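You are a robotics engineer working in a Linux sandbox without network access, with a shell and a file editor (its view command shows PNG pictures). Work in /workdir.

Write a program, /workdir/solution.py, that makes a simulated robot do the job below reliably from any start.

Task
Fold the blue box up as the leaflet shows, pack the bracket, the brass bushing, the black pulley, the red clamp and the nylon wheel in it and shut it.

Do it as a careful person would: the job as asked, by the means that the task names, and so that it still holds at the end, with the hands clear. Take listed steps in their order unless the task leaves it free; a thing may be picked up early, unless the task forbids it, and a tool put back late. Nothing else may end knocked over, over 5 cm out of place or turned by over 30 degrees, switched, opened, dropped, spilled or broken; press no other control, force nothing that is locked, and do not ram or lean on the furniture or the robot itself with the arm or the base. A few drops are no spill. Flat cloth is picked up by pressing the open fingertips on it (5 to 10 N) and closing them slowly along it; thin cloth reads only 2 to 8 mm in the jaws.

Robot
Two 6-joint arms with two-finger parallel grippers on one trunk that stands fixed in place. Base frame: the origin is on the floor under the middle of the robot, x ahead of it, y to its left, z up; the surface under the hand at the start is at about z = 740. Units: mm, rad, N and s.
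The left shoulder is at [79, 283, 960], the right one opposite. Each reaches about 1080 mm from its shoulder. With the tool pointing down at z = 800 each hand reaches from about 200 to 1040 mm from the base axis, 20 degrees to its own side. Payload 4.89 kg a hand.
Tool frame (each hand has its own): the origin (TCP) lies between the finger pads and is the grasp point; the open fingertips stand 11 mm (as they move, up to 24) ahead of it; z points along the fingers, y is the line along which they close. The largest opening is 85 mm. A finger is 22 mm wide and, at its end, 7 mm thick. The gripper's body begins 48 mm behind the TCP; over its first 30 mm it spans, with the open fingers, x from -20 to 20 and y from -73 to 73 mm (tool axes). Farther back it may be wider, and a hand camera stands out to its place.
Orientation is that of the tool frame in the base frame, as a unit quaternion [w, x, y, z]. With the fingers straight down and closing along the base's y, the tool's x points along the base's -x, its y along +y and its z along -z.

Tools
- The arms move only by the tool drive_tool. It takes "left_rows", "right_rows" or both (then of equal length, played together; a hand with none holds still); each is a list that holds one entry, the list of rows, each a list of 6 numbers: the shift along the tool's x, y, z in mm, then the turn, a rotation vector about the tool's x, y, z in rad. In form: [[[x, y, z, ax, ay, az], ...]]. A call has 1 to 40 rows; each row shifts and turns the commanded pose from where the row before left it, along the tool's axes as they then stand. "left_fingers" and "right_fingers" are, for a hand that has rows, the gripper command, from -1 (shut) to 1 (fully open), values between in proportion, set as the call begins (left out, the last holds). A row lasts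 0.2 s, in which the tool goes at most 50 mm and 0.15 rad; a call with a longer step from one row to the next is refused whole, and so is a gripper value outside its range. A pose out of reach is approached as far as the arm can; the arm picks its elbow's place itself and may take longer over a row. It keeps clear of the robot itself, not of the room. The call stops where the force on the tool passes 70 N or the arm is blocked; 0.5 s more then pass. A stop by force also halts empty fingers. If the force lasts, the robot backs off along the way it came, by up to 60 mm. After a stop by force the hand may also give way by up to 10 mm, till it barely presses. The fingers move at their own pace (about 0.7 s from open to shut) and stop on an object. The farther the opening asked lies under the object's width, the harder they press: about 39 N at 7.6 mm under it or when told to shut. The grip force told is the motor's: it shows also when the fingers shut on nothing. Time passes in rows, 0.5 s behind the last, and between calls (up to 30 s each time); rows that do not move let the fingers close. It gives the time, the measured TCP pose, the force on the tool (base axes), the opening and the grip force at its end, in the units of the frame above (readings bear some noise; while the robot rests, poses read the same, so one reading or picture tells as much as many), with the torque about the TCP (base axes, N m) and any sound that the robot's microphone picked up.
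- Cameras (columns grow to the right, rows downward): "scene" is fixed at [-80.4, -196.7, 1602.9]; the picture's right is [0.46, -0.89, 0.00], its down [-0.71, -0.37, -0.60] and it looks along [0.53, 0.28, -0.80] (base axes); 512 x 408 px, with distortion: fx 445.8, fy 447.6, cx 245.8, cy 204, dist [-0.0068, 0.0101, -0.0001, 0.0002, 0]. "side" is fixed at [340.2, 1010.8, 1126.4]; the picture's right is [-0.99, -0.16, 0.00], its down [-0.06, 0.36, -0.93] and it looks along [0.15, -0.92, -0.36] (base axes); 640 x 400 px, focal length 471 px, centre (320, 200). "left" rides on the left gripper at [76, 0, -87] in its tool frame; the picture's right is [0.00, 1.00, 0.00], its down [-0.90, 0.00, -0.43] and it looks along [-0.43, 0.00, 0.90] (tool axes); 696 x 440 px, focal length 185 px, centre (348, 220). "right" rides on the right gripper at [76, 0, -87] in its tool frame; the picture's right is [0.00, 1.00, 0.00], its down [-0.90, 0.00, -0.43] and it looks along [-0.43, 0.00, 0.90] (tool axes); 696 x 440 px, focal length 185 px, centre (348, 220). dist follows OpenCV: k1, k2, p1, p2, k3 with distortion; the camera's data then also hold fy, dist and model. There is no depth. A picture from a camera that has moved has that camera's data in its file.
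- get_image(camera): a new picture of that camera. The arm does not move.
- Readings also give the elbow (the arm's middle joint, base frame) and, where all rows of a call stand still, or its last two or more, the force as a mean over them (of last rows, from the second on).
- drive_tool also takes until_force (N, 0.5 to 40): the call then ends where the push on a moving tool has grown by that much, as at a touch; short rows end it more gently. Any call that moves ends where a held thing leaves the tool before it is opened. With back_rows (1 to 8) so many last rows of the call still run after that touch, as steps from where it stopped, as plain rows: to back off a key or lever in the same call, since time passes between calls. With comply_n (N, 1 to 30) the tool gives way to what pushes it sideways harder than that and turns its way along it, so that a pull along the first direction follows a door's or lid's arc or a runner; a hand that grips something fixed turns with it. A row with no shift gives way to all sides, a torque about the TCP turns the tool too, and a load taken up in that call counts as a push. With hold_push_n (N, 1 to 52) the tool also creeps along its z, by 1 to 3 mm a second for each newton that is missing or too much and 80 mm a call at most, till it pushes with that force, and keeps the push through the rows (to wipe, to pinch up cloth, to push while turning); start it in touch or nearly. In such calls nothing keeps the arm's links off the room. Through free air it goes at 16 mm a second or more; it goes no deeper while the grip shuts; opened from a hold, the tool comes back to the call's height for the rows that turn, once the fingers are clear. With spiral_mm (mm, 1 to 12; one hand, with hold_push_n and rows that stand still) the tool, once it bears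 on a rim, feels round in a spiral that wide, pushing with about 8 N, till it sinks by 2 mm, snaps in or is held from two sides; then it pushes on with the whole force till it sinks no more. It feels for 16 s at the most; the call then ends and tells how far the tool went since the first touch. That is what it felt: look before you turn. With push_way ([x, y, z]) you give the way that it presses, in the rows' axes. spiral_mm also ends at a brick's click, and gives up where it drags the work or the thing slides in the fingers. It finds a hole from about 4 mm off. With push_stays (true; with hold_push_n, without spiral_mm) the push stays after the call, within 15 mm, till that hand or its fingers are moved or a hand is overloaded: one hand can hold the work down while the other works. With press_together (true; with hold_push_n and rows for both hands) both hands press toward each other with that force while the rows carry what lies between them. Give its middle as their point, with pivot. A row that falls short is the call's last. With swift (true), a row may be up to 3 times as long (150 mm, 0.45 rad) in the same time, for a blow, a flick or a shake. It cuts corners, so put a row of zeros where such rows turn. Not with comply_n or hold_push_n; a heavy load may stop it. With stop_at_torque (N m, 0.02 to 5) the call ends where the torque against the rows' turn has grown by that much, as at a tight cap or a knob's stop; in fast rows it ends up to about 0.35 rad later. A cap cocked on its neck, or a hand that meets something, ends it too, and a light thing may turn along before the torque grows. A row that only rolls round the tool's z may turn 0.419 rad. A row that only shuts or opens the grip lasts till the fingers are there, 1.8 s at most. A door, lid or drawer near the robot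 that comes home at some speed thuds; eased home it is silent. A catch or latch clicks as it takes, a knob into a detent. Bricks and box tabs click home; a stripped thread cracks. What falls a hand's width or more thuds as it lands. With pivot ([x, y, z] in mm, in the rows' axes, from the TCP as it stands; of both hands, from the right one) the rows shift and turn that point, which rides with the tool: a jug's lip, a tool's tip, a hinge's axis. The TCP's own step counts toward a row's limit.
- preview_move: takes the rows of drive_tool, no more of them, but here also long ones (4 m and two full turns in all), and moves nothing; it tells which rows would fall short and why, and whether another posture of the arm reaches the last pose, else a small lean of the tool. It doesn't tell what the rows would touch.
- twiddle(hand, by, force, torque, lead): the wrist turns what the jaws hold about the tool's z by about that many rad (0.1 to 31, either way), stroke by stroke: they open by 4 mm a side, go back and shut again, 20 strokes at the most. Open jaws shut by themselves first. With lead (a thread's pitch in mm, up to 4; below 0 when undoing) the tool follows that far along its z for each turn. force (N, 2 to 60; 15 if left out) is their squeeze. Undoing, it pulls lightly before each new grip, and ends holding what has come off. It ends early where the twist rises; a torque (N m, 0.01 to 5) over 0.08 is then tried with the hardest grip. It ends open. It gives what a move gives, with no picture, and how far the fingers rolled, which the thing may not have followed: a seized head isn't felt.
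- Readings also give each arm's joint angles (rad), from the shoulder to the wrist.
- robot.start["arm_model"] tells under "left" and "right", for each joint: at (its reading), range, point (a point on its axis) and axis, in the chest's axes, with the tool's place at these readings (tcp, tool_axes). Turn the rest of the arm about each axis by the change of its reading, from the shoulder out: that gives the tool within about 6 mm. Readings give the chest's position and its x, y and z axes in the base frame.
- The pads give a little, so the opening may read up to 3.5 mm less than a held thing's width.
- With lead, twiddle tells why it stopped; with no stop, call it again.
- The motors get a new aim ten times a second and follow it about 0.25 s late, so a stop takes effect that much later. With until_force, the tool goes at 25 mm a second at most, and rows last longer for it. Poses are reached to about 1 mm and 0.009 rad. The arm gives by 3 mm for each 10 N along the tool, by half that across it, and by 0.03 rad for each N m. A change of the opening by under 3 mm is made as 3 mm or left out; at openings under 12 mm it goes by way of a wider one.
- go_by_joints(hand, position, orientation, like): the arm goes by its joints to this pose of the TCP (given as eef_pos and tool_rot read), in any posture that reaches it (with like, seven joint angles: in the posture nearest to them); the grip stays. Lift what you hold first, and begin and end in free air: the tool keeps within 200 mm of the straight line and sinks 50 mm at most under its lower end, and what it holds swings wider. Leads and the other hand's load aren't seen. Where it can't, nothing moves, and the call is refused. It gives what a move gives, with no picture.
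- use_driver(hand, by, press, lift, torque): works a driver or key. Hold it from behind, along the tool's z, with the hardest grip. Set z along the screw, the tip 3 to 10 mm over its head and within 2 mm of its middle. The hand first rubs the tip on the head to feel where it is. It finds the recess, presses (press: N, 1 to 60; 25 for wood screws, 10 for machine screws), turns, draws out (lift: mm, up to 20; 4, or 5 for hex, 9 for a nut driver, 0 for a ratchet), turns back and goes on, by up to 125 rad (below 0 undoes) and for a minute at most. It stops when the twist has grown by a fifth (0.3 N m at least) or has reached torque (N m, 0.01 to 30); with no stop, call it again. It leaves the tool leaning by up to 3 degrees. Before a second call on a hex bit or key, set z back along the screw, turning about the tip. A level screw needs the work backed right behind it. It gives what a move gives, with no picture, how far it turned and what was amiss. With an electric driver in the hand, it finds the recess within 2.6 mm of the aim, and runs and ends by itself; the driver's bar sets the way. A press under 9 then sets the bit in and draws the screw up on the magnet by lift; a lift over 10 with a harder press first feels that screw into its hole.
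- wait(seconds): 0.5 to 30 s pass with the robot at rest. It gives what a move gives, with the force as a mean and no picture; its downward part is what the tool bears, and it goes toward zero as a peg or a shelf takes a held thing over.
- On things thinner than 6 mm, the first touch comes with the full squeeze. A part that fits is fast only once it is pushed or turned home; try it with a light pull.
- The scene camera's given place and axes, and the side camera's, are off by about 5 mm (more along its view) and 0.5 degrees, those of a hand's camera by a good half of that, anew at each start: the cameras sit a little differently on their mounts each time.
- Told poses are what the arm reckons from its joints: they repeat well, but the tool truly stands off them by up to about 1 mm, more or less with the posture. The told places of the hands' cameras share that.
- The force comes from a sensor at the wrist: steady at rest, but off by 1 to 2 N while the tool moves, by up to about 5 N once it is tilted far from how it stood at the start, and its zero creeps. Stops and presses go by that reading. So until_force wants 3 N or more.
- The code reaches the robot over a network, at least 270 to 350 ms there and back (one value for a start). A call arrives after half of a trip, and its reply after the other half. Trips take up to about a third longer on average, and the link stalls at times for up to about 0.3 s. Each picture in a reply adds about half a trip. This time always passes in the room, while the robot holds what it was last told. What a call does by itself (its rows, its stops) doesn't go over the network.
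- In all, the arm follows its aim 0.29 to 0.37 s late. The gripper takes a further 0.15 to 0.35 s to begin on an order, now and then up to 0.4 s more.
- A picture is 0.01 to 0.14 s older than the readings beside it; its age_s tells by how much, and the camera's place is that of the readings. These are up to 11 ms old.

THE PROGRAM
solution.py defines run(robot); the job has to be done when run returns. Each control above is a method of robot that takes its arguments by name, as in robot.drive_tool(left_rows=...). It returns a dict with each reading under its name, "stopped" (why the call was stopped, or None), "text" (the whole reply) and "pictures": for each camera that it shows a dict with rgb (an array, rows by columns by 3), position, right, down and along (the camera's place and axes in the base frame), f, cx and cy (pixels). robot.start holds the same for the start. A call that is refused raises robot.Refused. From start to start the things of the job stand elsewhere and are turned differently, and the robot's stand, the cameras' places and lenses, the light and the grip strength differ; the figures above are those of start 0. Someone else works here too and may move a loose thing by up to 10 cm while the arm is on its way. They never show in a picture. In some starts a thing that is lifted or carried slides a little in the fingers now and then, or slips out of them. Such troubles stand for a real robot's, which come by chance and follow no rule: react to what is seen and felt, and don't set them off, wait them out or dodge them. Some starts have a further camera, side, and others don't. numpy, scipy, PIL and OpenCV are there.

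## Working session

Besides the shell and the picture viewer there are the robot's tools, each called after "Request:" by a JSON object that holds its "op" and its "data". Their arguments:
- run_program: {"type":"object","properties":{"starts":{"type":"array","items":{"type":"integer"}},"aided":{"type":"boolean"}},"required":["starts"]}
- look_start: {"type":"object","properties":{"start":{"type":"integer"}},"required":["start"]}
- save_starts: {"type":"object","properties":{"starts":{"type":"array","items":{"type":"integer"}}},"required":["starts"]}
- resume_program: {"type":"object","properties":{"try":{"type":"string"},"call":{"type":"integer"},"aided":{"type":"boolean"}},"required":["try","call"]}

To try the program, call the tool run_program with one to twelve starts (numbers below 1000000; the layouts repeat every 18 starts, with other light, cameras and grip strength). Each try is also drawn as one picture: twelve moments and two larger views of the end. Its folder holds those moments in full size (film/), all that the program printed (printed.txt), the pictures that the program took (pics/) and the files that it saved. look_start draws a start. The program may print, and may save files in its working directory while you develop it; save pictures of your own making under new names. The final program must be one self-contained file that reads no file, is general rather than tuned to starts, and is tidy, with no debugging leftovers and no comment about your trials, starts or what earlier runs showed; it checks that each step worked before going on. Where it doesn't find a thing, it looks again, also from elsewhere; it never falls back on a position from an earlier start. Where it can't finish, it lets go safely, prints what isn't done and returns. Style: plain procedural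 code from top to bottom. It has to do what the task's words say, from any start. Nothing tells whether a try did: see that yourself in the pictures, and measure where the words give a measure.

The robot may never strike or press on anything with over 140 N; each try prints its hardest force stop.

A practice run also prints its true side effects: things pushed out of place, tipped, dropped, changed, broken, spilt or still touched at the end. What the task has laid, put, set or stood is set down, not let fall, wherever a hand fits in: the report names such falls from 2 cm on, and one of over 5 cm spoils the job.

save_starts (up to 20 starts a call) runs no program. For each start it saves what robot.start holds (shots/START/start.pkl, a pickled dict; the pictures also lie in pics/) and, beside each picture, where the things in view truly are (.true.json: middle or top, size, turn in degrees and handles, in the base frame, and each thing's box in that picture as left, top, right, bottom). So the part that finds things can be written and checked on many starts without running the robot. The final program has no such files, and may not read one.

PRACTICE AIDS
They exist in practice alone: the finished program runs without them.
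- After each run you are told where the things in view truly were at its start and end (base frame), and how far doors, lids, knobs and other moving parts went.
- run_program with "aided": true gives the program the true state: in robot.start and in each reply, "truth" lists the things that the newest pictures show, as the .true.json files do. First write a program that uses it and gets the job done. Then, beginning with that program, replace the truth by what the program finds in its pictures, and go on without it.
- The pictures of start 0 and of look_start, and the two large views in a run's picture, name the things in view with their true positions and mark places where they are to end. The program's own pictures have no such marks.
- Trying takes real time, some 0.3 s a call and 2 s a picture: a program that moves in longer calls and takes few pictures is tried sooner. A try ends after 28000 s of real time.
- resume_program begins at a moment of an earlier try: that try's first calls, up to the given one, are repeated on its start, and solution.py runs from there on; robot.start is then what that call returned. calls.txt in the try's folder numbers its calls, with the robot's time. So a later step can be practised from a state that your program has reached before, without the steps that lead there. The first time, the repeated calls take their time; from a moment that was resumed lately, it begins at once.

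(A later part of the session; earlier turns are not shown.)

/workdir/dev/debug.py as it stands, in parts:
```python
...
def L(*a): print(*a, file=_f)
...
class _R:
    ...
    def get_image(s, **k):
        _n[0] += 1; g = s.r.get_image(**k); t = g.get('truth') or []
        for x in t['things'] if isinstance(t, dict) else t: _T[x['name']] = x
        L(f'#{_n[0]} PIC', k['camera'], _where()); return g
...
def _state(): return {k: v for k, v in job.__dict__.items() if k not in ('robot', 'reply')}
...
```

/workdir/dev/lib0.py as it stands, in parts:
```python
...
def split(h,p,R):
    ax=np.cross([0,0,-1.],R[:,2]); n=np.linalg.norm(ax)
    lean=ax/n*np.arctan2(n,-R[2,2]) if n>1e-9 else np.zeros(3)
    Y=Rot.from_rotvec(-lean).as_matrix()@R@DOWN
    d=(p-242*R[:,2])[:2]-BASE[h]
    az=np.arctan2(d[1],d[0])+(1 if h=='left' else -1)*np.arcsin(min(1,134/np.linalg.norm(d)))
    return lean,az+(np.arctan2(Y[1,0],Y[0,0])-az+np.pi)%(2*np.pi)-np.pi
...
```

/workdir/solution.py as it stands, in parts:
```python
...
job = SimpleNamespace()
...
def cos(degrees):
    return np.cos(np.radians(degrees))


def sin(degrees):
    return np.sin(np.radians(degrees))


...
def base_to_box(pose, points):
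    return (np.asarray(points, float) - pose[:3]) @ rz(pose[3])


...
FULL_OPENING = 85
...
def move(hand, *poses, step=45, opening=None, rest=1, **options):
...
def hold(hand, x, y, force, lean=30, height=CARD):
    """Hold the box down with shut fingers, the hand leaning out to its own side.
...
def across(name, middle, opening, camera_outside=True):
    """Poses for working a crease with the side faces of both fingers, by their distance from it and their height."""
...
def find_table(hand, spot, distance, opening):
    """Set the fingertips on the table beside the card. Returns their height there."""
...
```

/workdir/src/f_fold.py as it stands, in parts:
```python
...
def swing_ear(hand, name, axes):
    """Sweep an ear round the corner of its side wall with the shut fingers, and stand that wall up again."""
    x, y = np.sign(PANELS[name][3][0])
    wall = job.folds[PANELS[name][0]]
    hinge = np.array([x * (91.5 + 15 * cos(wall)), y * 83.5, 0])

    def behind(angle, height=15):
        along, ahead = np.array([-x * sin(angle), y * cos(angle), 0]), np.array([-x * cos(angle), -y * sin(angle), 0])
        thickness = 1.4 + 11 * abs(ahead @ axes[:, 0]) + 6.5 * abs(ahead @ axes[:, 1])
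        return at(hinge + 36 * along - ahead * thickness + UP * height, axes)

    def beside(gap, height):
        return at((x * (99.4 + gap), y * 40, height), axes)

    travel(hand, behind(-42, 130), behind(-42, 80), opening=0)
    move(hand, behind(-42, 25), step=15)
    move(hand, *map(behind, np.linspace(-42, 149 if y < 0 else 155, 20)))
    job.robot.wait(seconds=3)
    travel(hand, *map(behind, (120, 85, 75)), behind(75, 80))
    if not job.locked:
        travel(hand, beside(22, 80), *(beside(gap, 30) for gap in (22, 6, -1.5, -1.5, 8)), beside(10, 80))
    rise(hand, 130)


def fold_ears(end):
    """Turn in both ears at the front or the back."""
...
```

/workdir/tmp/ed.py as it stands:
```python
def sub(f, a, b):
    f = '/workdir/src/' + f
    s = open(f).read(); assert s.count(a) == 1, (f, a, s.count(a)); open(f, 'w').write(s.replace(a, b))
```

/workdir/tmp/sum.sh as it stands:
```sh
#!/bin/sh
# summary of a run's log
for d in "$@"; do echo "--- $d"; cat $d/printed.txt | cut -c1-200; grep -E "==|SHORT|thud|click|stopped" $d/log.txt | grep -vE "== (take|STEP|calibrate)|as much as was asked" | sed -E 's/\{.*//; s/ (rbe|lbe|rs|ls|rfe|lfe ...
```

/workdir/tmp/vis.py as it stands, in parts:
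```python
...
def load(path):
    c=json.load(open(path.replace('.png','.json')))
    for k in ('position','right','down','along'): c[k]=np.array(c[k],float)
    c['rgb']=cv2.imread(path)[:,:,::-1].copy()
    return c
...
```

```bash
cd /workdir; tmp/sum.sh runs/056_start138 | tail -8; grep -E "roll_front_wall (L|R)|== inspect|== survey|STEP|roll_front_wall>(find_table>|hold>)?press" runs/056_start122/log.txt | cut -c1-190 | sed -n 3,90p
```

```text
== back wall right wing [-28.0, 98.0] [482.6 163.4 739.9 -15.9] err [ -4.4 -14.6   0.1] true bw=32 lbe=93 rbe=92 rlw=96 wt=90 iw=89
== back wall flap [-30.0, 68.0] [483.6 161.6 739.9 -15.2] err [ -3.4 -14.4   0.8] true bw=31 lbe=93 rbe=92 rlw=96 wt=90 iw=89
== back wall [31.0] [482.3 159.2 739.9 -15. ] err [ 0.3 -1.8 -0. ] true bw=32 lbe=93 rbe=92 rlw=96 lf=66 wt=89 iw=90
== [] [482.2 158.9 739.9 -15.1] err [ 0.2 -2.1 -0.1] true bw=32 lbe=93 llw=94 rbe=92 rlw=96 lf=66 wt=89 iw=90
== lid_angle 1.0 [479.1 145.  739.9 -15.2] err [ 3.1 10.   0.8] true bw=32 lbe=93 l=43 llw=94 rlw=96 lf=67 wt=95 iw=84
== survey [473.8 130.3 739.9 -16.1] err [-2.2 -4.7 -0.1] true bw=47 l=43 llw=94 rlw=96 lf=67 wt=95 iw=84 
== [] [475.8 131.9 739.9 -16.1] err [-0.2 -3.1 -0.1] true bw=47 l=43 llw=94 rlw=96 lf=67 wt=95 iw=84
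== lid_angle 93.0 [474.6 123.9 739.9 -16.2] err [ 0.6 -5.1 -0.2] true bw=47 l=93 llw=92 rlw=93 lf=86 wt=95 iw=84
== STEP 1 folding the left side after call 111
== inspect left left side [86.0] [520.9 136.1 739.9  -8.5] err [-1.1 -0.9  0.5] true lbe=-11 ls=86
== STEP 2 folding the right side after call 128
== inspect left right side [86.0] [520.5 136.2 739.9  -7.9] err [-0.5 -0.8  0.1] true rbe=-12 rs=87 lbe=-11 rfe=-12 ls=86
== STEP 3 turning in the front ears after call 147
== inspect right right front ear left front ear [95.0, 97.0] [523.2 136.8 739.9  -7.8] err [-0.8 -0.2  0.2] true rbe=-12 rs=87 lbe=-11 rfe=86 lfe=85 ls=87
== STEP 4 locking the front wall after call 168
#172 455s lock_front_wall>roll_front_wall>hold>press L [-0.8 64.1  7.7] F [-8.3 -4.8 38. ] w 0.0   
#175 465s lock_front_wall>roll_front_wall>find_table>press R [   0.7 -208.7    0. ] F [-0.4 -0.5  3.9] w 85.3   
#176 467s lock_front_wall>roll_front_wall>find_table>press R [   0.6 -208.8    0.2] F [0.6 0.4 5.2] w 85.7   
#177 471s lock_front_wall>roll_front_wall R [   0.8 -191.    34.3] F [  0.1 -11.7   4.6] w 85.3   
#178 472s lock_front_wall>roll_front_wall R [   0.5 -205.7    1.5] F [-0.2 -0.2  1.3] w 85.3   
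#179 475s lock_front_wall>roll_front_wall R [   0.9 -161.6   71.6] F [-1.1 -4.6  1.7] w 85.3   
#180 478s lock_front_wall>roll_front_wall R [  0.6 -97.6  72.8] F [-1.1 -3.3  1. ] w 85.3   
#181 481s lock_front_wall>roll_front_wall R [  0.9 -71.9  62.3] F [ 0.7 -2.2  2.1] w 85.3   
#182 483s lock_front_wall>roll_front_wall R [  1.2 -77.9  62.1] F [-0.5 -1.3  1.3] w 85.3   
#183 485s lock_front_wall>roll_front_wall R [  1.4 -72.2  56.4] F [-2.  -5.5  9.2] w 85.7   
#184 488s lock_front_wall>roll_front_wall R [  2.7 -46.4  52.2] F [-1.  -3.4  6.2] w 86.1 stopped in row 11 (right hand): the force on the tool changed by as much as was asked; the commanded
== survey [524.1 139.7 739.9  -8.1] err [-1.9 -0.3 -0.1] true rbe=-11 rs=87 lbe=-11 rfe=86 fw=30 wt=56 iw=19 lfe=85 ls=87 {'red clamp': array([698.5, -61.5,  90. ]), 'brass bushing': array([
== STEP 4 locking the front wall after call 202
#205 548s lock_front_wall>roll_front_wall>hold>press L [ 0.6 65.8  7.6] F [-8.3 -3.8 38.1] w 0.0   
#206 553s lock_front_wall>roll_front_wall R [  -0.2 -171.4   30.8] F [-1.1  0.9  0.6] w 85.3   
#207 556s lock_front_wall>roll_front_wall R [  0.5 -96.3  72.9] F [-0.3 -0.2 -0.2] w 85.3   
#208 560s lock_front_wall>roll_front_wall R [  0.2 -70.5  62.4] F [-0.4 -1.6  1.7] w 85.3   
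#209 562s lock_front_wall>roll_front_wall R [  0.1 -76.   62.3] F [ 0.7 -0.3  1.5] w 85.3   
#210 564s lock_front_wall>roll_front_wall R [  0.2 -70.   54.4] F [-1.  -0.7  4.8] w 85.3   
#211 566s lock_front_wall>roll_front_wall R [  0.8 -43.4  49.1] F [-0.3 -2.7  3.7] w 85.7 stopped in row 11 (right hand): the force on the tool changed by as much as was asked; the commanded
== survey [525.3 142.1 739.9  -8.3] err [-1.7  0.1 -0.3] true rbe=-11 rs=87 lbe=-11 rfe=86 fw=36 wt=57 iw=20 lfe=85 ls=87 {'red clamp': array([698.5, -61. ,  88. ]), 'brass bushing': array([
== STEP 4 locking the front wall after call 229
#232 626s lock_front_wall>roll_front_wall>hold>press L [ 0.6 65.3  7.6] F [-8.8 -3.6 38. ] w 0.0   
#233 631s lock_front_wall>roll_front_wall R [   1.7 -174.    27.6] F [-0.6 -0.1  0.7] w 85.3   
#234 635s lock_front_wall>roll_front_wall R [ -0.5 -96.8  71.6] F [-0.3 -0.5  0.3] w 85.3   
#235 638s lock_front_wall>roll_front_wall R [ -0.  -71.3  61.1] F [-0.4 -0.4  0.5] w 85.3   
#236 640s lock_front_wall>roll_front_wall R [ -0.3 -77.2  61.3] F [-0.5  0.2  0.5] w 85.3   
#237 642s lock_front_wall>roll_front_wall R [  0.1 -71.3  52.7] F [-0.2  0.2  4.6] w 85.3   
#238 646s lock_front_wall>roll_front_wall R [  0.9 -43.9  47.1] F [-1.  -1.2  4.5] w 85.7 stopped in row 11 (right hand): the force on the tool changed by as much as was asked; the commanded
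== survey [526.8 143.2 739.9  -8.4] err [-2.2  0.2 -0.4] true rbe=-11 rs=87 lbe=-11 rfe=86 fw=41 wt=57 iw=20 lfe=85 ls=87 {'red clamp': array([699., -62.,  88.]), 'brass bushing': array([ 53
== STEP 4 locking the front wall after call 256
#259 706s lock_front_wall>roll_front_wall>hold>press L [ 0.3 65.2  7.7] F [-8.9 -3.5 40.7] w 0.0   
#260 711s lock_front_wall>roll_front_wall R [   0.4 -171.4   32.2] F [-0.6 -0.1  0.3] w 85.3   
#261 714s lock_front_wall>roll_front_wall R [ -0.8 -97.5  72.8] F [-1.2 -0.4 -0.4] w 85.3   
#262 718s lock_front_wall>roll_front_wall R [ -0.1 -71.6  62.8] F [-0.7 -0.9  2. ] w 85.3   
#263 720s lock_front_wall>roll_front_wall R [ -0.3 -77.5  62.4] F [-1.6 -0.   1.1] w 85.3   
#264 721s lock_front_wall>roll_front_wall R [  0.  -71.5  54.9] F [-0.8 -0.3  4.6] w 85.3   
#265 724s lock_front_wall>roll_front_wall R [  0.8 -43.7  47.3] F [-1.  -1.5  2.4] w 85.7 stopped in row 11 (right hand): the force on the tool changed by as much as was asked; the commanded
```

View /workdir/runs/056_start122/film.png

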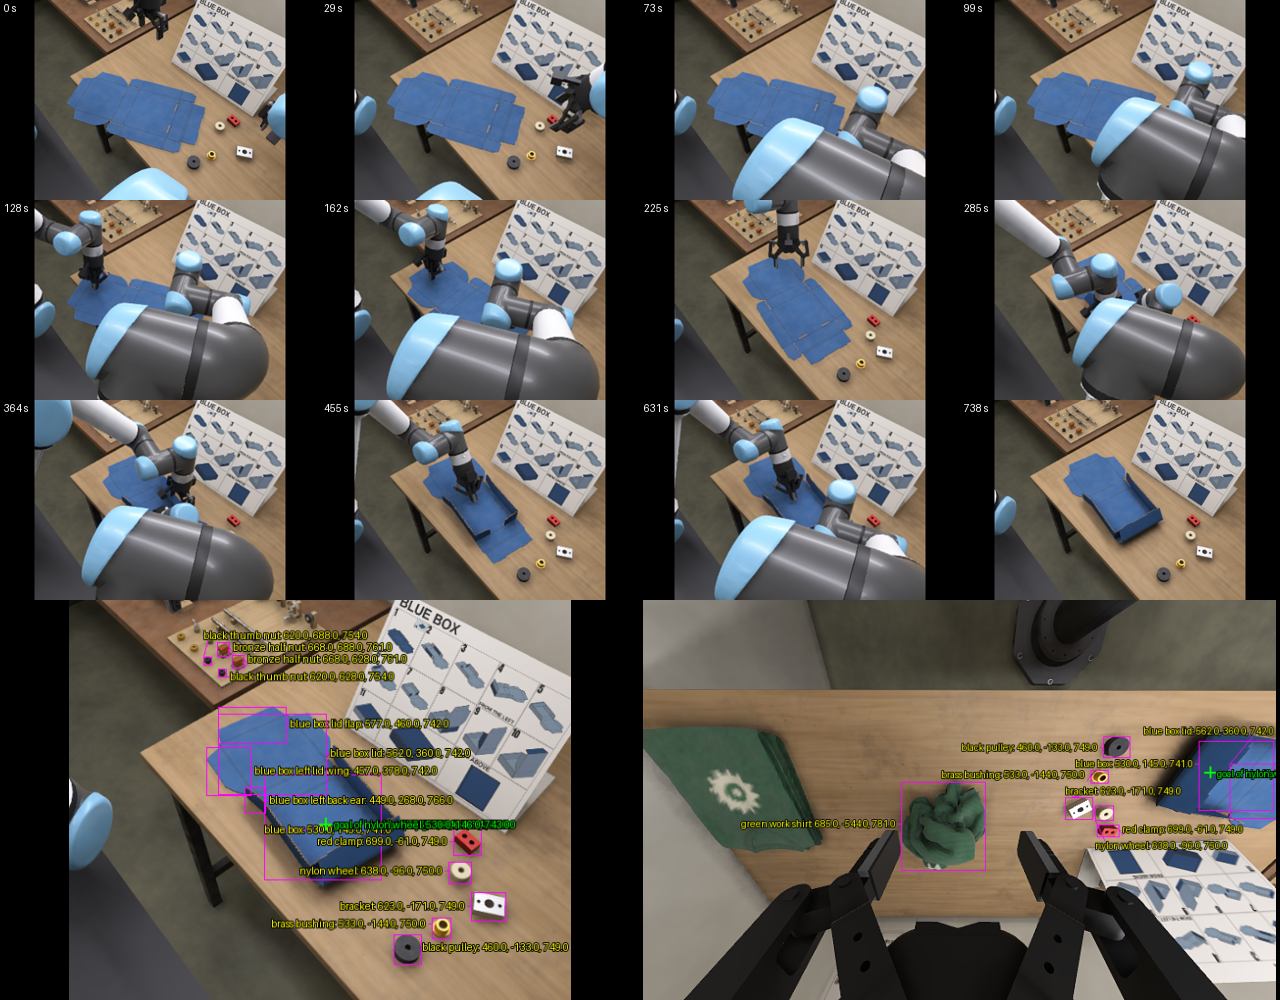

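```bash
cd /workdir && cat build.sh; ls dev; cat > dev/probe.py <<'E'


def _state_of(path): return _pk.load(open('/workdir/runs/' + path, 'rb'))[1]
def T(tag='', cams=('right',)):
    for c in cams: g = job.robot.get_image(camera=c)
    t = g.get('truth') or []
    t = t['things'] if isinstance(t, dict) else t
    b = [x for x in t if x['name'] == 'blue box']
    L('   TRUTH', tag, base_to_box(job.pose, b[0]['centre'])[:2] if b else '', ' '.join(f"{''.join(w[0] for w in x['name'][9:].split())}={x['now']:.1f}" for x in sorted(t, key=lambda x: x['name']) if x['name'].startswith('blue box') and abs(x.get('now', 0)) > 1.5 and (x.get('now') > 0 or 'ear' not in x['name'])))
def _begin(robot, path):
    job.__dict__.update(_state_of(path)); job.robot = _R(robot); job.reply = robot.start
E
cat > tmp/mk.sh <<'E'
#!/bin/sh
cd /workdir; cat src/*.py dev/debug.py dev/probe.py $1 > solution.py
E
chmod +x tmp/mk.sh
cat > tmp/x1.py <<'E'
def run(robot):
    _begin(robot, '056_start122/snap_168.pkl')
    spot = across('front wall', 0, FULL_OPENING)
    def over_ears(angle, back=0):
        radius = 22 + angle / 12
        return spot(back + 1.4 * cos(angle) - radius * sin(angle), 50.4 + radius * cos(angle) + 1.4 * sin(angle))
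    hold('left', 0, 74, 40)
    table = find_table('right', spot, 111.5, FULL_OPENING); T('table')
    move('right', *(spot(distance, table) for distance in (107.5, 105, 103, 101, 99.5, 99.5)),
         *(spot(52.5 + 47 * cos(angle), table + 54 * sin(angle)) for angle in np.linspace(7.6, 38, 5))); T()
    move('right', spot(109.5, 30), spot(109.5, table + 4), spot(108.5, table + 1))
    move('right', spot(103.5, table + 1), spot(100.5, table + 2),
         *(spot(98 * cos(angle), 98 * sin(angle) - 5) for angle in np.linspace(12.5, 50, 7)), rest=0); T()
    move('right', spot(30, 70), spot(0, 72), step=12); T()
    for a in (10, 20, 30, 40, 50, 60, 70):
        move('right', over_ears(a)); T(a)
    move('right', over_ears(70, 3), over_ears(70, 6), rest=3); T()
    move('right', over_ears(80, 5), over_ears(90, 4), rest=2); T()
    move('right', spot(-44, 50), step=5); T()
E
tmp/mk.sh tmp/x1.py
```

```text
#!/bin/sh
cd /workdir; cat src/*.py > solution.py; [ "$1" = d ] && cat dev/debug.py >> solution.py; python -c "import ast;ast.parse(open('solution.py').read())"; wc -l solution.py
debug.py
e1.py
e10.py
e11.py
e12.py
e13.py
e14.py
e15.py
e16.py
e17.py
e18.py
e19.py
e2.py
e20.py
e21.py
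e22.py
e23.py
e24.py
e25.py
e26.py
e27.py
e28.py
e29.py
e3.py
e30.py
e4.py
e5.py
e6.py
e7.py
e8.py
e9.py
lib0.py
src_v1
x1.py
x2.py
x3.py
x4.py
```

Request:
{"op": "resume_program", "data": {"try": "056_start122", "call": 168, "aided": true}}

```text
start 122: the program ran to its end; ended at 498 s after 35 calls; force stops 0; side effects: parts box is still touched; parts box inner is still touched; picture: runs/057_start122/film.png
truly, at the start (base frame, mm): blue box middle [496.0, 172.0, 741.0], turned 31.0 degrees; bracket middle [623.0, -171.0, 749.0], turned 126.0 degrees; blue box inside top [495.0, 174.0, 743.0], turned 31.0 degrees; brass bushing middle [531.0, -102.0, 750.0], turned 6.0 degrees; black pulley middle [465.0, -81.0, 749.0], turned 65.0 degrees; red clamp middle [699.0, -61.0, 749.0], turned -93.0 degrees; nylon wheel middle [638.0, -45.0, 750.0], turned 27.0 degrees; blue box right side middle [596.0, 231.0, 741.0], turned to 0.0 degrees (shut 90.0, open 0.0); blue box right back ear middle [540.0, 326.0, 741.0], turned to 0.0 degrees (shut 90.0, open 0.0); blue box back wall middle [439.0, 268.0, 741.0], turned to -0.0 degrees (shut 90.0, open 0.0); blue box right front ear middle [653.0, 134.0, 741.0], turned to -0.0 degrees (shut 90.0, open 0.0); blue box right lid wing middle [475.0, 416.0, 741.0], turned to 0.0 degrees (shut 90.0, open 0.0); blue box front wall middle [553.0, 76.0, 741.0], turned to -0.0 degrees (shut 90.0, open 0.0); blue box lid middle [386.0, 359.0, 741.0], turned to -0.0 degrees (shut 90.0, open 0.0); blue box inner wall middle [581.0, 29.0, 741.0], turned to -0.0 degrees (shut 90.0, open 0.0); box leaflet middle [848.0, 123.0, 873.0], turned -85.0 degrees
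truly, at the end (base frame, mm): blue box middle [526.0, 139.0, 741.0], turned -8.0 degrees; bracket middle [623.0, -171.0, 749.0], turned 126.0 degrees; blue box inside top [526.0, 141.0, 743.0], turned -8.0 degrees; brass bushing middle [533.0, -144.0, 750.0], turned 7.0 degrees; black pulley middle [460.0, -133.0, 749.0], turned 66.0 degrees; red clamp middle [699.0, -61.0, 749.0], turned -93.0 degrees; nylon wheel middle [638.0, -96.0, 750.0], turned 27.0 degrees; blue box inner wall middle [518.0, 85.0, 792.0], turned to 12.8 degrees (shut 90.0, open 0.0); blue box wall top middle [514.0, 58.0, 791.0], turned to 77.2 degrees (shut 90.0, open 0.0); blue box back wall middle [541.0, 249.0, 741.0], turned to 0.4 degrees (shut 90.0, open 0.0); blue box front wall middle [514.0, 54.0, 766.0], turned to 90.8 degrees (shut 90.0, open 0.0); blue box right front ear middle [578.0, 52.0, 767.0], turned to 97.8 degrees (shut 90.0, open 0.0); blue box left front ear middle [451.0, 70.0, 767.0], turned to 97.8 degrees (shut 90.0, open 0.0); blue box left back ear middle [444.0, 262.0, 765.0], turned to -11.2 degrees (shut 90.0, open 0.0); blue box right back ear middle [638.0, 235.0, 765.0], turned to -11.4 degrees (shut 90.0, open 0.0); blue box right side middle [617.0, 126.0, 766.0], turned to 87.2 degrees (shut 90.0, open 0.0)
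truly, parts that move: blue box right side turns from 90 (shut) to 0 (open) degrees: 0 at the start, 0 to 145.5 on the way, 87.2 at the end; blue box right back ear turns from 90 (shut) to 0 (open) degrees: 0 at the start, -26 to 0.1 on the way, -11.4 at the end; blue box back wall turns from 90 (shut) to 0 (open) degrees: -0 at the start, -0.1 to 0.4 on the way, 0.4 at the end; blue box right front ear turns from 90 (shut) to 0 (open) degrees: -0 at the start, -26 to 149.5 on the way, 97.8 at the end; blue box right lid wing turns from 90 (shut) to 0 (open) degrees: 0 at the start, -0.1 to 0.2 on the way, 0.1 at the end; blue box front wall turns from 90 (shut) to 0 (open) degrees: -0 at the start, -0 to 91 on the way, 90.8 at the end; blue box lid turns from 90 (shut) to 0 (open) degrees: -0 at the start, -0.3 to 0.1 on the way, -0.2 at the end; blue box inner wall turns from 90 (shut) to 0 (open) degrees: -0 at the start, -0 to 15.7 on the way, 12.8 at the end
```

```bash
cd /workdir && grep -v PIC runs/057_start122/log.txt | cut -c1-170
```

```text
#1 445s hold>park R [  41.4 -636.4  329.7] F [0.4 0.6 0.2] w 85.3   
#2 450s hold L [-0.8 63.3 33.1] F [-0.2 -0.8  0.4] w 0.0   
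#3 452s hold>descend L [-0.2 63.7 11.2] F [-0.3 -0.8  0.5] w 0.0   
#4 454s hold>press L [ 0.4 63.8  7.8] F [-9.  -4.8 40.8] w 0.0   
#5 460s find_table R [   0.8 -209.    30.4] F [ 0.6 -0.3  0.6] w 85.3   
#6 462s find_table>descend R [   0.6 -209.2    3.6] F [ 0.3 -0.6  0.7] w 85.3   
#7 464s find_table>press R [   1.  -208.8    0. ] F [-1.3 -2.9  5. ] w 85.3   
   TRUTH table [0.7 1.3] ls=86.8 rfe=85.8 rs=86.8
#9 468s  R [   1.5 -190.8   33.8] F [ -1.2 -11.7   3.1] w 85.3   
   TRUTH  [1.5 2.4] fw=1.9 iw=15.7 ls=86.8 rfe=85.8 rs=86.8 wt=19.0
#11 471s  R [   0.8 -206.     0.7] F [ 0.5 -0.7  1.8] w 85.3   
#12 474s  R [   1.2 -161.2   71. ] F [ 0.9 -4.   1.5] w 85.3   
   TRUTH  [1.5 2.4] fw=31.5 iw=15.0 lfe=84.9 ls=86.8 rfe=85.8 wt=20.5
#14 476s  R [  1.4 -98.1  72.4] F [ 1.2 -2.6  2.1] w 85.3   
   TRUTH  [1.5 2.4] fw=81.0 iw=7.7 lfe=88.4 ls=85.7 rfe=88.5 wt=17.8
#16 478s  R [  1.1 -95.1  72.8] F [ 0.5 -2.2  0.4] w 85.3   
   TRUTH 10 [1.5 2.4] fw=83.8 iw=6.7 lfe=88.8 ls=85.7 rfe=88.9 wt=15.9
#18 480s  R [  1.1 -91.   73.7] F [ 1.  -2.1  0.3] w 85.3   
   TRUTH 20 [1.5 2.4] fw=87.0 iw=6.6 lfe=89.2 ls=85.7 rfe=89.2 wt=15.6
#20 482s  R [  1.6 -86.5  73.1] F [-0.8 -2.8  2.7] w 85.3   
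   TRUTH 30 [1.5 2.4] fw=90.5 iw=6.6 lfe=90.3 ls=85.7 rfe=90.1 wt=15.7
#22 484s  R [  1.3 -83.   71.7] F [-0.2 -4.6  3.9] w 85.3   
   TRUTH 40 [1.5 2.4] fw=90.6 iw=9.4 lfe=90.8 ls=85.7 rfe=90.4 wt=22.8
#24 486s  R [  1.4 -79.8  69.7] F [ 0.4 -6.   4. ] w 85.3   
   TRUTH 50 [1.5 2.4] fw=90.7 iw=12.3 lfe=93.9 ls=85.6 rfe=94.9 wt=29.2
#26 488s  R [  1.4 -76.5  66.7] F [-0.6 -6.4  4.4] w 85.3   
   TRUTH 60 [1.5 2.4] fw=90.9 iw=13.0 lfe=97.6 ls=85.4 rfe=99.0 wt=39.4
#28 490s  R [  1.6 -72.9  62.7] F [-1.  -4.8  5.4] w 85.3   
   TRUTH 70 [2.5 2.5] fw=91.0 iw=13.0 lfe=97.8 ls=85.3 rfe=99.1 wt=52.3
#30 492s  R [  1.3 -76.9  64.3] F [0.3 0.1 5.9] w 85.7   
   TRUTH  [2.5 2.5] fw=90.3 iw=10.4 lfe=92.6 ls=85.2 rfe=92.3 wt=47.2
#32 495s  R [  1.4 -72.3  55.3] F [-1.9 -4.5  8.8] w 85.7   
   TRUTH  [2.5 2.5] fw=90.8 iw=14.3 lfe=96.8 ls=86.1 rfe=96.6 wt=70.1
#34 497s  R [  2.1 -54.3  53.1] F [ 0.8 -4.6  7. ] w 85.7   
   TRUTH  [2.5 2.5] fw=90.8 iw=12.8 lfe=97.8 rfe=97.8 rs=87.1 wt=77.1
```

```bash
cd /workdir && python - <<'E'
import sys; sys.path.insert(0,'tmp')
from ed import sub
sub('f_fold.py', "149 if y < 0 else 155", "SWEEP if y < 0 else 155")
E
cat > tmp/x1.py <<'E'
SWEEP = 139
def run(robot):
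    _begin(robot, '056_start122/snap_147.pkl')
    fold_ears('front')
    _pk.dump((4, _state()), open(f'snap_{_n[0]}.pkl', 'wb'))
    spot = across('front wall', 0, FULL_OPENING)
    def over_ears(angle, back=0):
        radius = 22 + angle / 12
        return spot(back + 1.4 * cos(angle) - radius * sin(angle), 50.4 + radius * cos(angle) + 1.4 * sin(angle))
    hold('left', 0, 74, 40)
    table = find_table('right', spot, 111.5, FULL_OPENING); T('table')
    move('right', *(spot(distance, table) for distance in (107.5, 105, 103, 101, 99.5, 99.5)),
         *(spot(52.5 + 47 * cos(angle), table + 54 * sin(angle)) for angle in np.linspace(7.6, 38, 5))); T()
    move('right', spot(109.5, 30), spot(109.5, table + 4), spot(108.5, table + 1))
    move('right', spot(103.5, table + 1), spot(100.5, table + 2),
         *(spot(98 * cos(angle), 98 * sin(angle) - 5) for angle in np.linspace(12.5, 50, 7)), rest=0); T()
    move('right', spot(30, 70), step=12); T()
    move('right', spot(0, 72), step=12); T()
    for a in (10, 20, 30, 40, 50, 60, 70, 80, 90):
        move('right', over_ears(a)); T(a)
    move('right', spot(-44, 50), step=5); T()
    move('right', spot(-52, 45), step=5, until_force=25); T()
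    move('right', spot(-53, 35), step=5, until_force=25); T()
E
tmp/mk.sh tmp/x1.py
```

```text
(no output)
```

Request:
{"op": "resume_program", "data": {"try": "056_start122", "call": 147, "aided": true}}

```text
start 122: the program ran to its end; ended at 502 s after 62 calls; force stops 0; side effects: parts box is still touched; picture: runs/058_start122/film.png
truly, at the start (base frame, mm): blue box middle [496.0, 172.0, 741.0], turned 31.0 degrees; bracket middle [623.0, -171.0, 749.0], turned 126.0 degrees; blue box inside top [495.0, 174.0, 743.0], turned 31.0 degrees; brass bushing middle [531.0, -102.0, 750.0], turned 6.0 degrees; black pulley middle [465.0, -81.0, 749.0], turned 65.0 degrees; red clamp middle [699.0, -61.0, 749.0], turned -93.0 degrees; nylon wheel middle [638.0, -45.0, 750.0], turned 27.0 degrees; blue box right side middle [596.0, 231.0, 741.0], turned to 0.0 degrees (shut 90.0, open 0.0); blue box right back ear middle [540.0, 326.0, 741.0], turned to 0.0 degrees (shut 90.0, open 0.0); blue box back wall middle [439.0, 268.0, 741.0], turned to -0.0 degrees (shut 90.0, open 0.0); blue box right front ear middle [653.0, 134.0, 741.0], turned to -0.0 degrees (shut 90.0, open 0.0); blue box right lid wing middle [475.0, 416.0, 741.0], turned to 0.0 degrees (shut 90.0, open 0.0); blue box front wall middle [553.0, 76.0, 741.0], turned to -0.0 degrees (shut 90.0, open 0.0); blue box lid middle [386.0, 359.0, 741.0], turned to -0.0 degrees (shut 90.0, open 0.0); blue box inner wall middle [581.0, 29.0, 741.0], turned to -0.0 degrees (shut 90.0, open 0.0); box leaflet middle [848.0, 123.0, 873.0], turned -85.0 degrees
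truly, at the end (base frame, mm): blue box middle [525.0, 139.0, 741.0], turned -8.0 degrees; bracket middle [623.0, -171.0, 749.0], turned 126.0 degrees; blue box inside top [525.0, 141.0, 743.0], turned -8.0 degrees; brass bushing middle [533.0, -144.0, 750.0], turned 7.0 degrees; black pulley middle [460.0, -133.0, 749.0], turned 66.0 degrees; red clamp middle [699.0, -61.0, 749.0], turned -93.0 degrees; nylon wheel middle [638.0, -96.0, 750.0], turned 27.0 degrees; blue box back wall middle [540.0, 249.0, 742.0], turned to 0.5 degrees (shut 90.0, open 0.0); blue box front wall middle [509.0, 29.0, 744.0], turned to 5.3 degrees (shut 90.0, open 0.0); blue box left front ear middle [449.0, 61.0, 768.0], turned to 80.3 degrees (shut 90.0, open 0.0); blue box right front ear middle [576.0, 42.0, 768.0], turned to 78.7 degrees (shut 90.0, open 0.0); blue box wall top middle [506.0, 3.0, 749.0], turned to 38.9 degrees (shut 90.0, open 0.0); blue box right back ear middle [638.0, 235.0, 765.0], turned to -11.4 degrees (shut 90.0, open 0.0); blue box left back ear middle [443.0, 262.0, 765.0], turned to -11.2 degrees (shut 90.0, open 0.0); blue box left side middle [433.0, 152.0, 766.0], turned to 86.8 degrees (shut 90.0, open 0.0); blue box right side middle [617.0, 126.0, 766.0], turned to 86.8 degrees (shut 90.0, open 0.0)
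truly, parts that move: blue box right side turns from 90 (shut) to 0 (open) degrees: 0 at the start, 0 to 145.5 on the way, 86.8 at the end; blue box right back ear turns from 90 (shut) to 0 (open) degrees: 0 at the start, -26 to 0.1 on the way, -11.4 at the end; blue box back wall turns from 90 (shut) to 0 (open) degrees: -0 at the start, -0.1 to 0.5 on the way, 0.5 at the end; blue box right front ear turns from 90 (shut) to 0 (open) degrees: -0 at the start, -26 to 137.7 on the way, 78.7 at the end; blue box right lid wing turns from 90 (shut) to 0 (open) degrees: 0 at the start, -0.1 to 0.2 on the way, 0.1 at the end; blue box front wall turns from 90 (shut) to 0 (open) degrees: -0 at the start, -0 to 21.1 on the way, 5.3 at the end; blue box lid turns from 90 (shut) to 0 (open) degrees: -0 at the start, -0.4 to 0.1 on the way, -0.3 at the end; blue box inner wall turns from 90 (shut) to 0 (open) degrees: -0 at the start, -0.8 to 14.8 on the way, -0.7 at the end
```

```bash
cd /workdir && grep -v PIC $(ls -d runs/* | tail -1)/log.txt | cut -c1-170 | sed -n '/== inspect/,$p'
```

```text
== inspect right right front ear left front ear [88.0, 94.0] [522.6 137.1 739.9  -7.7] err [-0.4 -0.9  0.3] true rs=87 rfe=79 rbe=-12 lfe=80 ls=87 lbe=-11
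#22 445s hold>park R [  41.5 -637.2  329.2] F [ 1.   0.4 -0.4] w 85.3   
#23 450s hold L [ 0.9 65.4 33.1] F [-0.2 -0.8  0.4] w 0.0   
#24 452s hold>descend L [ 2.  65.  10.5] F [-0.3 -1.2  0.7] w 0.0   
#25 455s hold>press L [ 1.9 65.1  7.3] F [-9.4 -4.7 40.2] w 0.0   
#26 459s find_table R [   0.8 -209.6   29.8] F [0.3 0.  1.1] w 85.3   
#27 461s find_table>descend R [   0.9 -209.5    3.5] F [0.2 0.1 0.9] w 85.3   
#28 464s find_table>press R [   1.4 -209.5    0. ] F [ 0.4 -0.2  5.1] w 85.3   
   TRUTH table [1.3 1.1] ls=86.8 rfe=78.7 rs=86.8
#30 468s  R [   0.9 -191.9   34.1] F [ -0.4 -11.4   3.9] w 85.3   
   TRUTH  [1.1 2.1] fw=3.8 iw=14.8 ls=86.8 rfe=78.7 rs=86.8 wt=16.4
#32 470s  R [   1.  -206.7    1.1] F [0.  0.6 0.1] w 85.3   
#33 473s  R [   1.  -162.2   70.8] F [ 0.6 -4.   0.8] w 85.3   
   TRUTH  [2.1 2.2] fw=21.1 iw=14.8 lfe=80.4 rfe=78.7 rs=86.8 wt=34.4
#35 475s  R [   1.3 -128.2   70.1] F [ 0.4 -2.8  1. ] w 85.3   
   TRUTH  [2.1 2.2] fw=18.4 iw=12.4 lfe=80.4 rfe=78.7 rs=86.8 wt=75.6
#37 478s  R [  1.3 -98.3  72.9] F [-0.1  0.2  0.4] w 85.3   
   TRUTH  [2.1 2.2] fw=5.3 lfe=80.3 rfe=78.7 rs=86.8 wt=38.9
#39 479s  R [  0.9 -95.8  73.5] F [-0.  -0.4  0.9] w 85.3   
   TRUTH 10 [2.1 2.2] fw=5.3 lfe=80.3 rfe=78.7 rs=86.8 wt=38.9
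#41 481s  R [  0.8 -91.5  73.2] F [-0.6 -0.8  0.5] w 85.3   
   TRUTH 20 [2.1 2.2] fw=5.3 lfe=80.3 rfe=78.7 rs=86.8 wt=38.9
#43 483s  R [  1.1 -87.   72.4] F [-0.5 -0.8  0.2] w 85.3   
   TRUTH 30 [2.1 2.2] fw=5.3 lfe=80.3 rfe=78.7 rs=86.8 wt=38.9
#45 485s  R [  0.9 -82.8  71. ] F [ 0.1 -0.4  1.4] w 85.3   
   TRUTH 40 [2.1 2.2] fw=5.3 lfe=80.3 rfe=78.7 rs=86.8 wt=38.9
#47 487s  R [  0.8 -79.4  68.4] F [ 0.1 -1.1  0.7] w 85.3   
   TRUTH 50 [2.1 2.2] fw=5.3 lfe=80.3 rfe=78.7 rs=86.8 wt=38.9
#49 489s  R [  0.8 -75.7  65.2] F [0.7 0.2 0.4] w 85.3   
   TRUTH 60 [2.1 2.2] fw=5.3 lfe=80.3 rfe=78.7 rs=86.8 wt=38.9
#51 491s  R [  1.4 -72.9  61.6] F [ 0.1 -0.9  0.5] w 85.3   
   TRUTH 70 [2.1 2.2] fw=5.3 lfe=80.3 rfe=78.7 rs=86.8 wt=38.9
#53 493s  R [  1.2 -70.3  57.5] F [ 0.2 -1.   0.5] w 85.3   
   TRUTH 80 [2.1 2.2] fw=5.3 lfe=80.3 rfe=78.7 rs=86.8 wt=38.9
#55 495s  R [  1.5 -69.2  51.7] F [ 0.7 -0.4  0.3] w 85.3   
   TRUTH 90 [2.1 2.2] fw=5.3 lfe=80.3 rfe=78.7 rs=86.8 wt=38.9
#57 497s  R [  1.7 -54.1  50.5] F [ 0.7 -0.7 -0.2] w 85.3   
   TRUTH  [2.1 2.2] fw=5.3 lfe=80.3 rfe=78.7 rs=86.8 wt=38.9
#59 499s  R [  1.3 -46.4  45.5] F [-0.   0.3  0. ] w 85.3   
   TRUTH  [2.1 2.2] fw=5.3 lfe=80.3 ls=86.8 rfe=78.7 rs=86.8 wt=38.9
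#61 502s  R [  1.2 -45.5  35.6] F [-0.  -0.6  1.6] w 85.3   
   TRUTH  [2.1 2.2] fw=5.3 lfe=80.3 ls=86.8 rfe=78.7 rs=86.8 wt=38.9
```

```bash
cd /workdir && cat > tmp/x1.py <<'E'
def run(robot):
    _begin(robot, '056_start122/snap_168.pkl')
    spot = across('front wall', 0, FULL_OPENING)
    def over_ears(angle, back=0):
        radius = 22 + angle / 12
        return spot(back + 1.4 * cos(angle) - radius * sin(angle), 50.4 + radius * cos(angle) + 1.4 * sin(angle))
    job.aim['right'] = spot(0, 72)
    T('at 180', ('left', 'right'))
    move('right', *map(over_ears, (10, 20, 30, 30, 40, 50, 60, 60, 70, 70))); T()
    move('right', over_ears(70, 3), over_ears(70, 6), rest=3); T()
    move('right', over_ears(80, 5), over_ears(90, 4), rest=2); T('', ('left', 'right'))
    move('right', spot(-44, 50), step=5); T()
    move('right', spot(-52, 45), step=5); T('', ('left', 'right'))
    move('right', spot(-52.5, 40), step=5); T('', ('left', 'right'))
    move('right', spot(-53, 35), step=5); T('', ('left', 'right'))
E
tmp/mk.sh tmp/x1.py
```

```text
(no output)
```

Request:
{"op": "resume_program", "data": {"try": "056_start122", "call": 180, "aided": true}}

```text
start 122: the program ran to its end; ended at 499 s after 20 calls; force stops 0; side effects: parts box is still touched; parts box inner is still touched; picture: runs/059_start122/film.png
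truly, at the start (base frame, mm): blue box middle [496.0, 172.0, 741.0], turned 31.0 degrees; bracket middle [623.0, -171.0, 749.0], turned 126.0 degrees; blue box inside top [495.0, 174.0, 743.0], turned 31.0 degrees; brass bushing middle [531.0, -102.0, 750.0], turned 6.0 degrees; black pulley middle [465.0, -81.0, 749.0], turned 65.0 degrees; red clamp middle [699.0, -61.0, 749.0], turned -93.0 degrees; nylon wheel middle [638.0, -45.0, 750.0], turned 27.0 degrees; blue box right side middle [596.0, 231.0, 741.0], turned to 0.0 degrees (shut 90.0, open 0.0); blue box right back ear middle [540.0, 326.0, 741.0], turned to 0.0 degrees (shut 90.0, open 0.0); blue box back wall middle [439.0, 268.0, 741.0], turned to -0.0 degrees (shut 90.0, open 0.0); blue box right front ear middle [653.0, 134.0, 741.0], turned to -0.0 degrees (shut 90.0, open 0.0); blue box right lid wing middle [475.0, 416.0, 741.0], turned to 0.0 degrees (shut 90.0, open 0.0); blue box front wall middle [553.0, 76.0, 741.0], turned to -0.0 degrees (shut 90.0, open 0.0); blue box lid middle [386.0, 359.0, 741.0], turned to -0.0 degrees (shut 90.0, open 0.0); blue box inner wall middle [581.0, 29.0, 741.0], turned to -0.0 degrees (shut 90.0, open 0.0); box leaflet middle [848.0, 123.0, 873.0], turned -85.0 degrees
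truly, at the end (base frame, mm): blue box middle [526.0, 139.0, 741.0], turned -8.0 degrees; bracket middle [623.0, -171.0, 749.0], turned 126.0 degrees; blue box inside top [526.0, 141.0, 743.0], turned -8.0 degrees; brass bushing middle [533.0, -144.0, 750.0], turned 7.0 degrees; black pulley middle [460.0, -133.0, 749.0], turned 66.0 degrees; red clamp middle [699.0, -61.0, 749.0], turned -93.0 degrees; nylon wheel middle [638.0, -96.0, 750.0], turned 27.0 degrees; blue box inner wall middle [515.0, 62.0, 790.0], turned to 38.6 degrees (shut 90.0, open 0.0); blue box back wall middle [542.0, 249.0, 741.0], turned to 0.4 degrees (shut 90.0, open 0.0); blue box wall top middle [511.0, 35.0, 788.0], turned to 77.1 degrees (shut 90.0, open 0.0); blue box front wall middle [512.0, 43.0, 764.0], turned to 64.7 degrees (shut 90.0, open 0.0); blue box right front ear middle [595.0, 71.0, 766.0], turned to 153.8 degrees (shut 90.0, open 0.0); blue box left front ear middle [441.0, 93.0, 766.0], turned to 153.7 degrees (shut 90.0, open 0.0); blue box left back ear middle [446.0, 261.0, 766.0], turned to -11.2 degrees (shut 90.0, open 0.0); blue box right back ear middle [637.0, 234.0, 766.0], turned to -11.4 degrees (shut 90.0, open 0.0); blue box right side middle [616.0, 126.0, 766.0], turned to 91.1 degrees (shut 90.0, open 0.0)
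truly, parts that move: blue box right side turns from 90 (shut) to 0 (open) degrees: 0 at the start, 0 to 91.1 on the way, 91.1 at the end; blue box right back ear turns from 90 (shut) to 0 (open) degrees: 0 at the start, -11.5 to 0 on the way, -11.4 at the end; blue box back wall turns from 90 (shut) to 0 (open) degrees: -0 at the start, -0 to 0.4 on the way, 0.4 at the end; blue box right front ear turns from 90 (shut) to 0 (open) degrees: -0 at the start, -0 to 153.8 on the way, 153.8 at the end; blue box right lid wing turns from 90 (shut) to 0 (open) degrees: 0 at the start, 0 to 0.1 on the way, 0.1 at the end; blue box front wall turns from 90 (shut) to 0 (open) degrees: -0 at the start, -0.1 to 64.7 on the way, 64.7 at the end; blue box lid turns from 90 (shut) to 0 (open) degrees: -0 at the start, -0.2 to -0 on the way, -0.2 at the end; blue box inner wall turns from 90 (shut) to 0 (open) degrees: -0 at the start, -0 to 38.6 on the way, 38.6 at the end
```

```bash
cd /workdir && d=$(ls -d runs/* | tail -1); grep -v PIC $d/log.txt | cut -c1-170; ls $d/pics
```

```text
   TRUTH at 180 [2.5 2.5] fw=40.3 iw=13.6 lfe=84.9 ls=86.8 rfe=85.8 wt=80.0
#3 482s  R [  1.2 -72.2  62.1] F [ 0.1 -1.9  3.1] w 85.3   
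   TRUTH  [2.5 2.5] fw=54.8 iw=13.0 lfe=85.1 ls=86.5 rfe=85.8 wt=93.0
#5 484s  R [  1.  -78.   62.1] F [ 0.9 -1.1  1.3] w 85.3   
   TRUTH  [2.5 2.5] fw=48.5 iw=13.0 lfe=85.0 ls=86.5 rfe=85.8 wt=95.6
#7 487s  R [  0.9 -72.8  56.4] F [-1.9 -5.2  9.4] w 85.7   
   TRUTH  [2.5 2.5] fw=51.9 iw=13.2 lfe=94.8 ls=90.0 rfe=95.0 wt=100.5
#10 490s  R [  1.7 -54.6  54.8] F [-0.8 -6.5 10.3] w 86.1   
   TRUTH  [2.5 2.5] fw=58.6 iw=14.6 lfe=133.5 rfe=133.6 rs=89.9 wt=97.9
#12 492s  R [  2.1 -47.3  53.3] F [-0.4 -8.9 16.8] w 86.7   
   TRUTH  [2.5 2.5] fw=60.9 iw=16.8 lfe=145.8 rfe=145.8 rs=90.2 wt=95.6
#15 495s  R [  2.2 -45.6  51.6] F [-1.3 -6.3 23.5] w 86.7   
   TRUTH  [2.5 2.5] fw=63.2 iw=30.7 lfe=152.2 rfe=152.3 rs=90.7 wt=83.9
#18 498s  R [  2.3 -44.5  50.3] F [-1.7 -7.5 31.9] w 87.1   
   TRUTH  [2.5 2.5] fw=64.6 iw=38.6 lfe=153.7 rfe=153.7 rs=91.1 wt=77.1
224_left.json
224_left.png
225_right.json
225_right.png
227_right.json
227_right.png
229_right.json
229_right.png
231_left.json
231_left.png
232_right.json
232_right.png
235_right.json
235_right.png
237_left.json
237_left.png
238_right.json
238_right.png
240_left.json
240_left.png
241_right.json
241_right.png
243_left.json
243_left.png
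244_right.json
244_right.png
```

```bash
cd /workdir && cat > tmp/x1.py <<'E'
SWEEP = 141
def run(robot):
    _begin(robot, '056_start122/snap_147.pkl')
    fold_ears('front')
    _pk.dump((4, _state()), open(f'snap_{_n[0]}.pkl', 'wb'))
    spot = across('front wall', 0, FULL_OPENING)
    def over_ears(angle, back=0):
        radius = 22 + angle / 12
        return spot(back + 1.4 * cos(angle) - radius * sin(angle), 50.4 + radius * cos(angle) + 1.4 * sin(angle))
    def arc(angle):
        radius = np.interp(angle, (12, 45), (98, 101.5))
        return spot(radius * cos(angle), radius * sin(angle) + table - 2)
    hold('left', 0, 74, 40)
    table = find_table('right', spot, 111.5, FULL_OPENING); T('table')
    move('right', *(spot(distance, table) for distance in (107.5, 105, 103, 101, 99.5, 99.5)),
         *(spot(52.5 + 47 * cos(angle), table + 54 * sin(angle)) for angle in np.linspace(7.6, 38, 5))); T()
    move('right', spot(109.5, 30), spot(109.5, table + 4), spot(108.5, table + 1)); T()
    move('right', spot(103.5, table + 1), spot(100.5, table + 2), *map(arc, range(8, 51, 6))); T()
    move('right', *map(arc, range(56, 81, 6))); T()
    move('right', spot(8, 85), spot(0, 72), step=8); T()
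    for a in (30, 50, 70, 80, 90):
        move('right', over_ears(a - 10), over_ears(a)); T(a)
    move('right', spot(-44, 50), step=5); T()
    move('right', spot(-52, 45), step=5, until_force=25); T()
    move('right', spot(-53, 35), step=5, until_force=25); T()
E
tmp/mk.sh tmp/x1.py
```

```text
(no output)
```

Request:
{"op": "resume_program", "data": {"try": "056_start122", "call": 147, "aided": true}}

```text
start 122: the program ran to its end; ended at 498 s after 55 calls; force stops 0; side effects: parts box is still touched; parts box inner is still touched; picture: runs/060_start122/film.png
truly, at the start (base frame, mm): blue box middle [496.0, 172.0, 741.0], turned 31.0 degrees; bracket middle [623.0, -171.0, 749.0], turned 126.0 degrees; blue box inside top [495.0, 174.0, 743.0], turned 31.0 degrees; brass bushing middle [531.0, -102.0, 750.0], turned 6.0 degrees; black pulley middle [465.0, -81.0, 749.0], turned 65.0 degrees; red clamp middle [699.0, -61.0, 749.0], turned -93.0 degrees; nylon wheel middle [638.0, -45.0, 750.0], turned 27.0 degrees; blue box right side middle [596.0, 231.0, 741.0], turned to 0.0 degrees (shut 90.0, open 0.0); blue box right back ear middle [540.0, 326.0, 741.0], turned to 0.0 degrees (shut 90.0, open 0.0); blue box back wall middle [439.0, 268.0, 741.0], turned to -0.0 degrees (shut 90.0, open 0.0); blue box right front ear middle [653.0, 134.0, 741.0], turned to -0.0 degrees (shut 90.0, open 0.0); blue box right lid wing middle [475.0, 416.0, 741.0], turned to 0.0 degrees (shut 90.0, open 0.0); blue box front wall middle [553.0, 76.0, 741.0], turned to -0.0 degrees (shut 90.0, open 0.0); blue box lid middle [386.0, 359.0, 741.0], turned to -0.0 degrees (shut 90.0, open 0.0); blue box inner wall middle [581.0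, 29.0, 741.0], turned to -0.0 degrees (shut 90.0, open 0.0); box leaflet middle [848.0, 123.0, 873.0], turned -85.0 degrees
truly, at the end (base frame, mm): blue box middle [526.0, 140.0, 741.0], turned -8.0 degrees; bracket middle [623.0, -171.0, 749.0], turned 126.0 degrees; blue box inside top [526.0, 142.0, 743.0], turned -8.0 degrees; brass bushing middle [533.0, -144.0, 750.0], turned 7.0 degrees; black pulley middle [460.0, -133.0, 749.0], turned 66.0 degrees; red clamp middle [699.0, -61.0, 749.0], turned -93.0 degrees; nylon wheel middle [638.0, -96.0, 750.0], turned 27.0 degrees; blue box inner wall middle [518.0, 88.0, 795.0], turned to 30.2 degrees (shut 90.0, open 0.0); blue box wall top middle [514.0, 62.0, 792.0], turned to 52.5 degrees (shut 90.0, open 0.0); blue box back wall middle [541.0, 250.0, 741.0], turned to 0.5 degrees (shut 90.0, open 0.0); blue box front wall middle [514.0, 57.0, 766.0], turned to 95.0 degrees (shut 90.0, open 0.0); blue box right front ear middle [588.0, 65.0, 769.0], turned to 127.2 degrees (shut 90.0, open 0.0); blue box left front ear middle [445.0, 85.0, 770.0], turned to 125.4 degrees (shut 90.0, open 0.0); blue box left back ear middle [441.0, 264.0, 765.0], turned to -11.2 degrees (shut 90.0, open 0.0); blue box right back ear middle [641.0, 235.0, 764.0], turned to -11.4 degrees (shut 90.0, open 0.0); blue box right side middle [620.0, 127.0, 766.0], turned to 80.5 degrees (shut 90.0, open 0.0)
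truly, parts that move: blue box right side turns from 90 (shut) to 0 (open) degrees: 0 at the start, 0 to 86.9 on the way, 80.5 at the end; blue box right back ear turns from 90 (shut) to 0 (open) degrees: 0 at the start, -11.5 to 0 on the way, -11.4 at the end; blue box back wall turns from 90 (shut) to 0 (open) degrees: -0 at the start, -0 to 0.5 on the way, 0.5 at the end; blue box right front ear turns from 90 (shut) to 0 (open) degrees: -0 at the start, -11.5 to 139.1 on the way, 127.2 at the end; blue box right lid wing turns from 90 (shut) to 0 (open) degrees: 0 at the start, 0 to 0.1 on the way, 0.1 at the end; blue box front wall turns from 90 (shut) to 0 (open) degrees: -0 at the start, -0 to 95.6 on the way, 95 at the end; blue box lid turns from 90 (shut) to 0 (open) degrees: -0 at the start, -0.3 to -0 on the way, -0.2 at the end; blue box inner wall turns from 90 (shut) to 0 (open) degrees: -0 at the start, -0 to 30.2 on the way, 30.2 at the end
```

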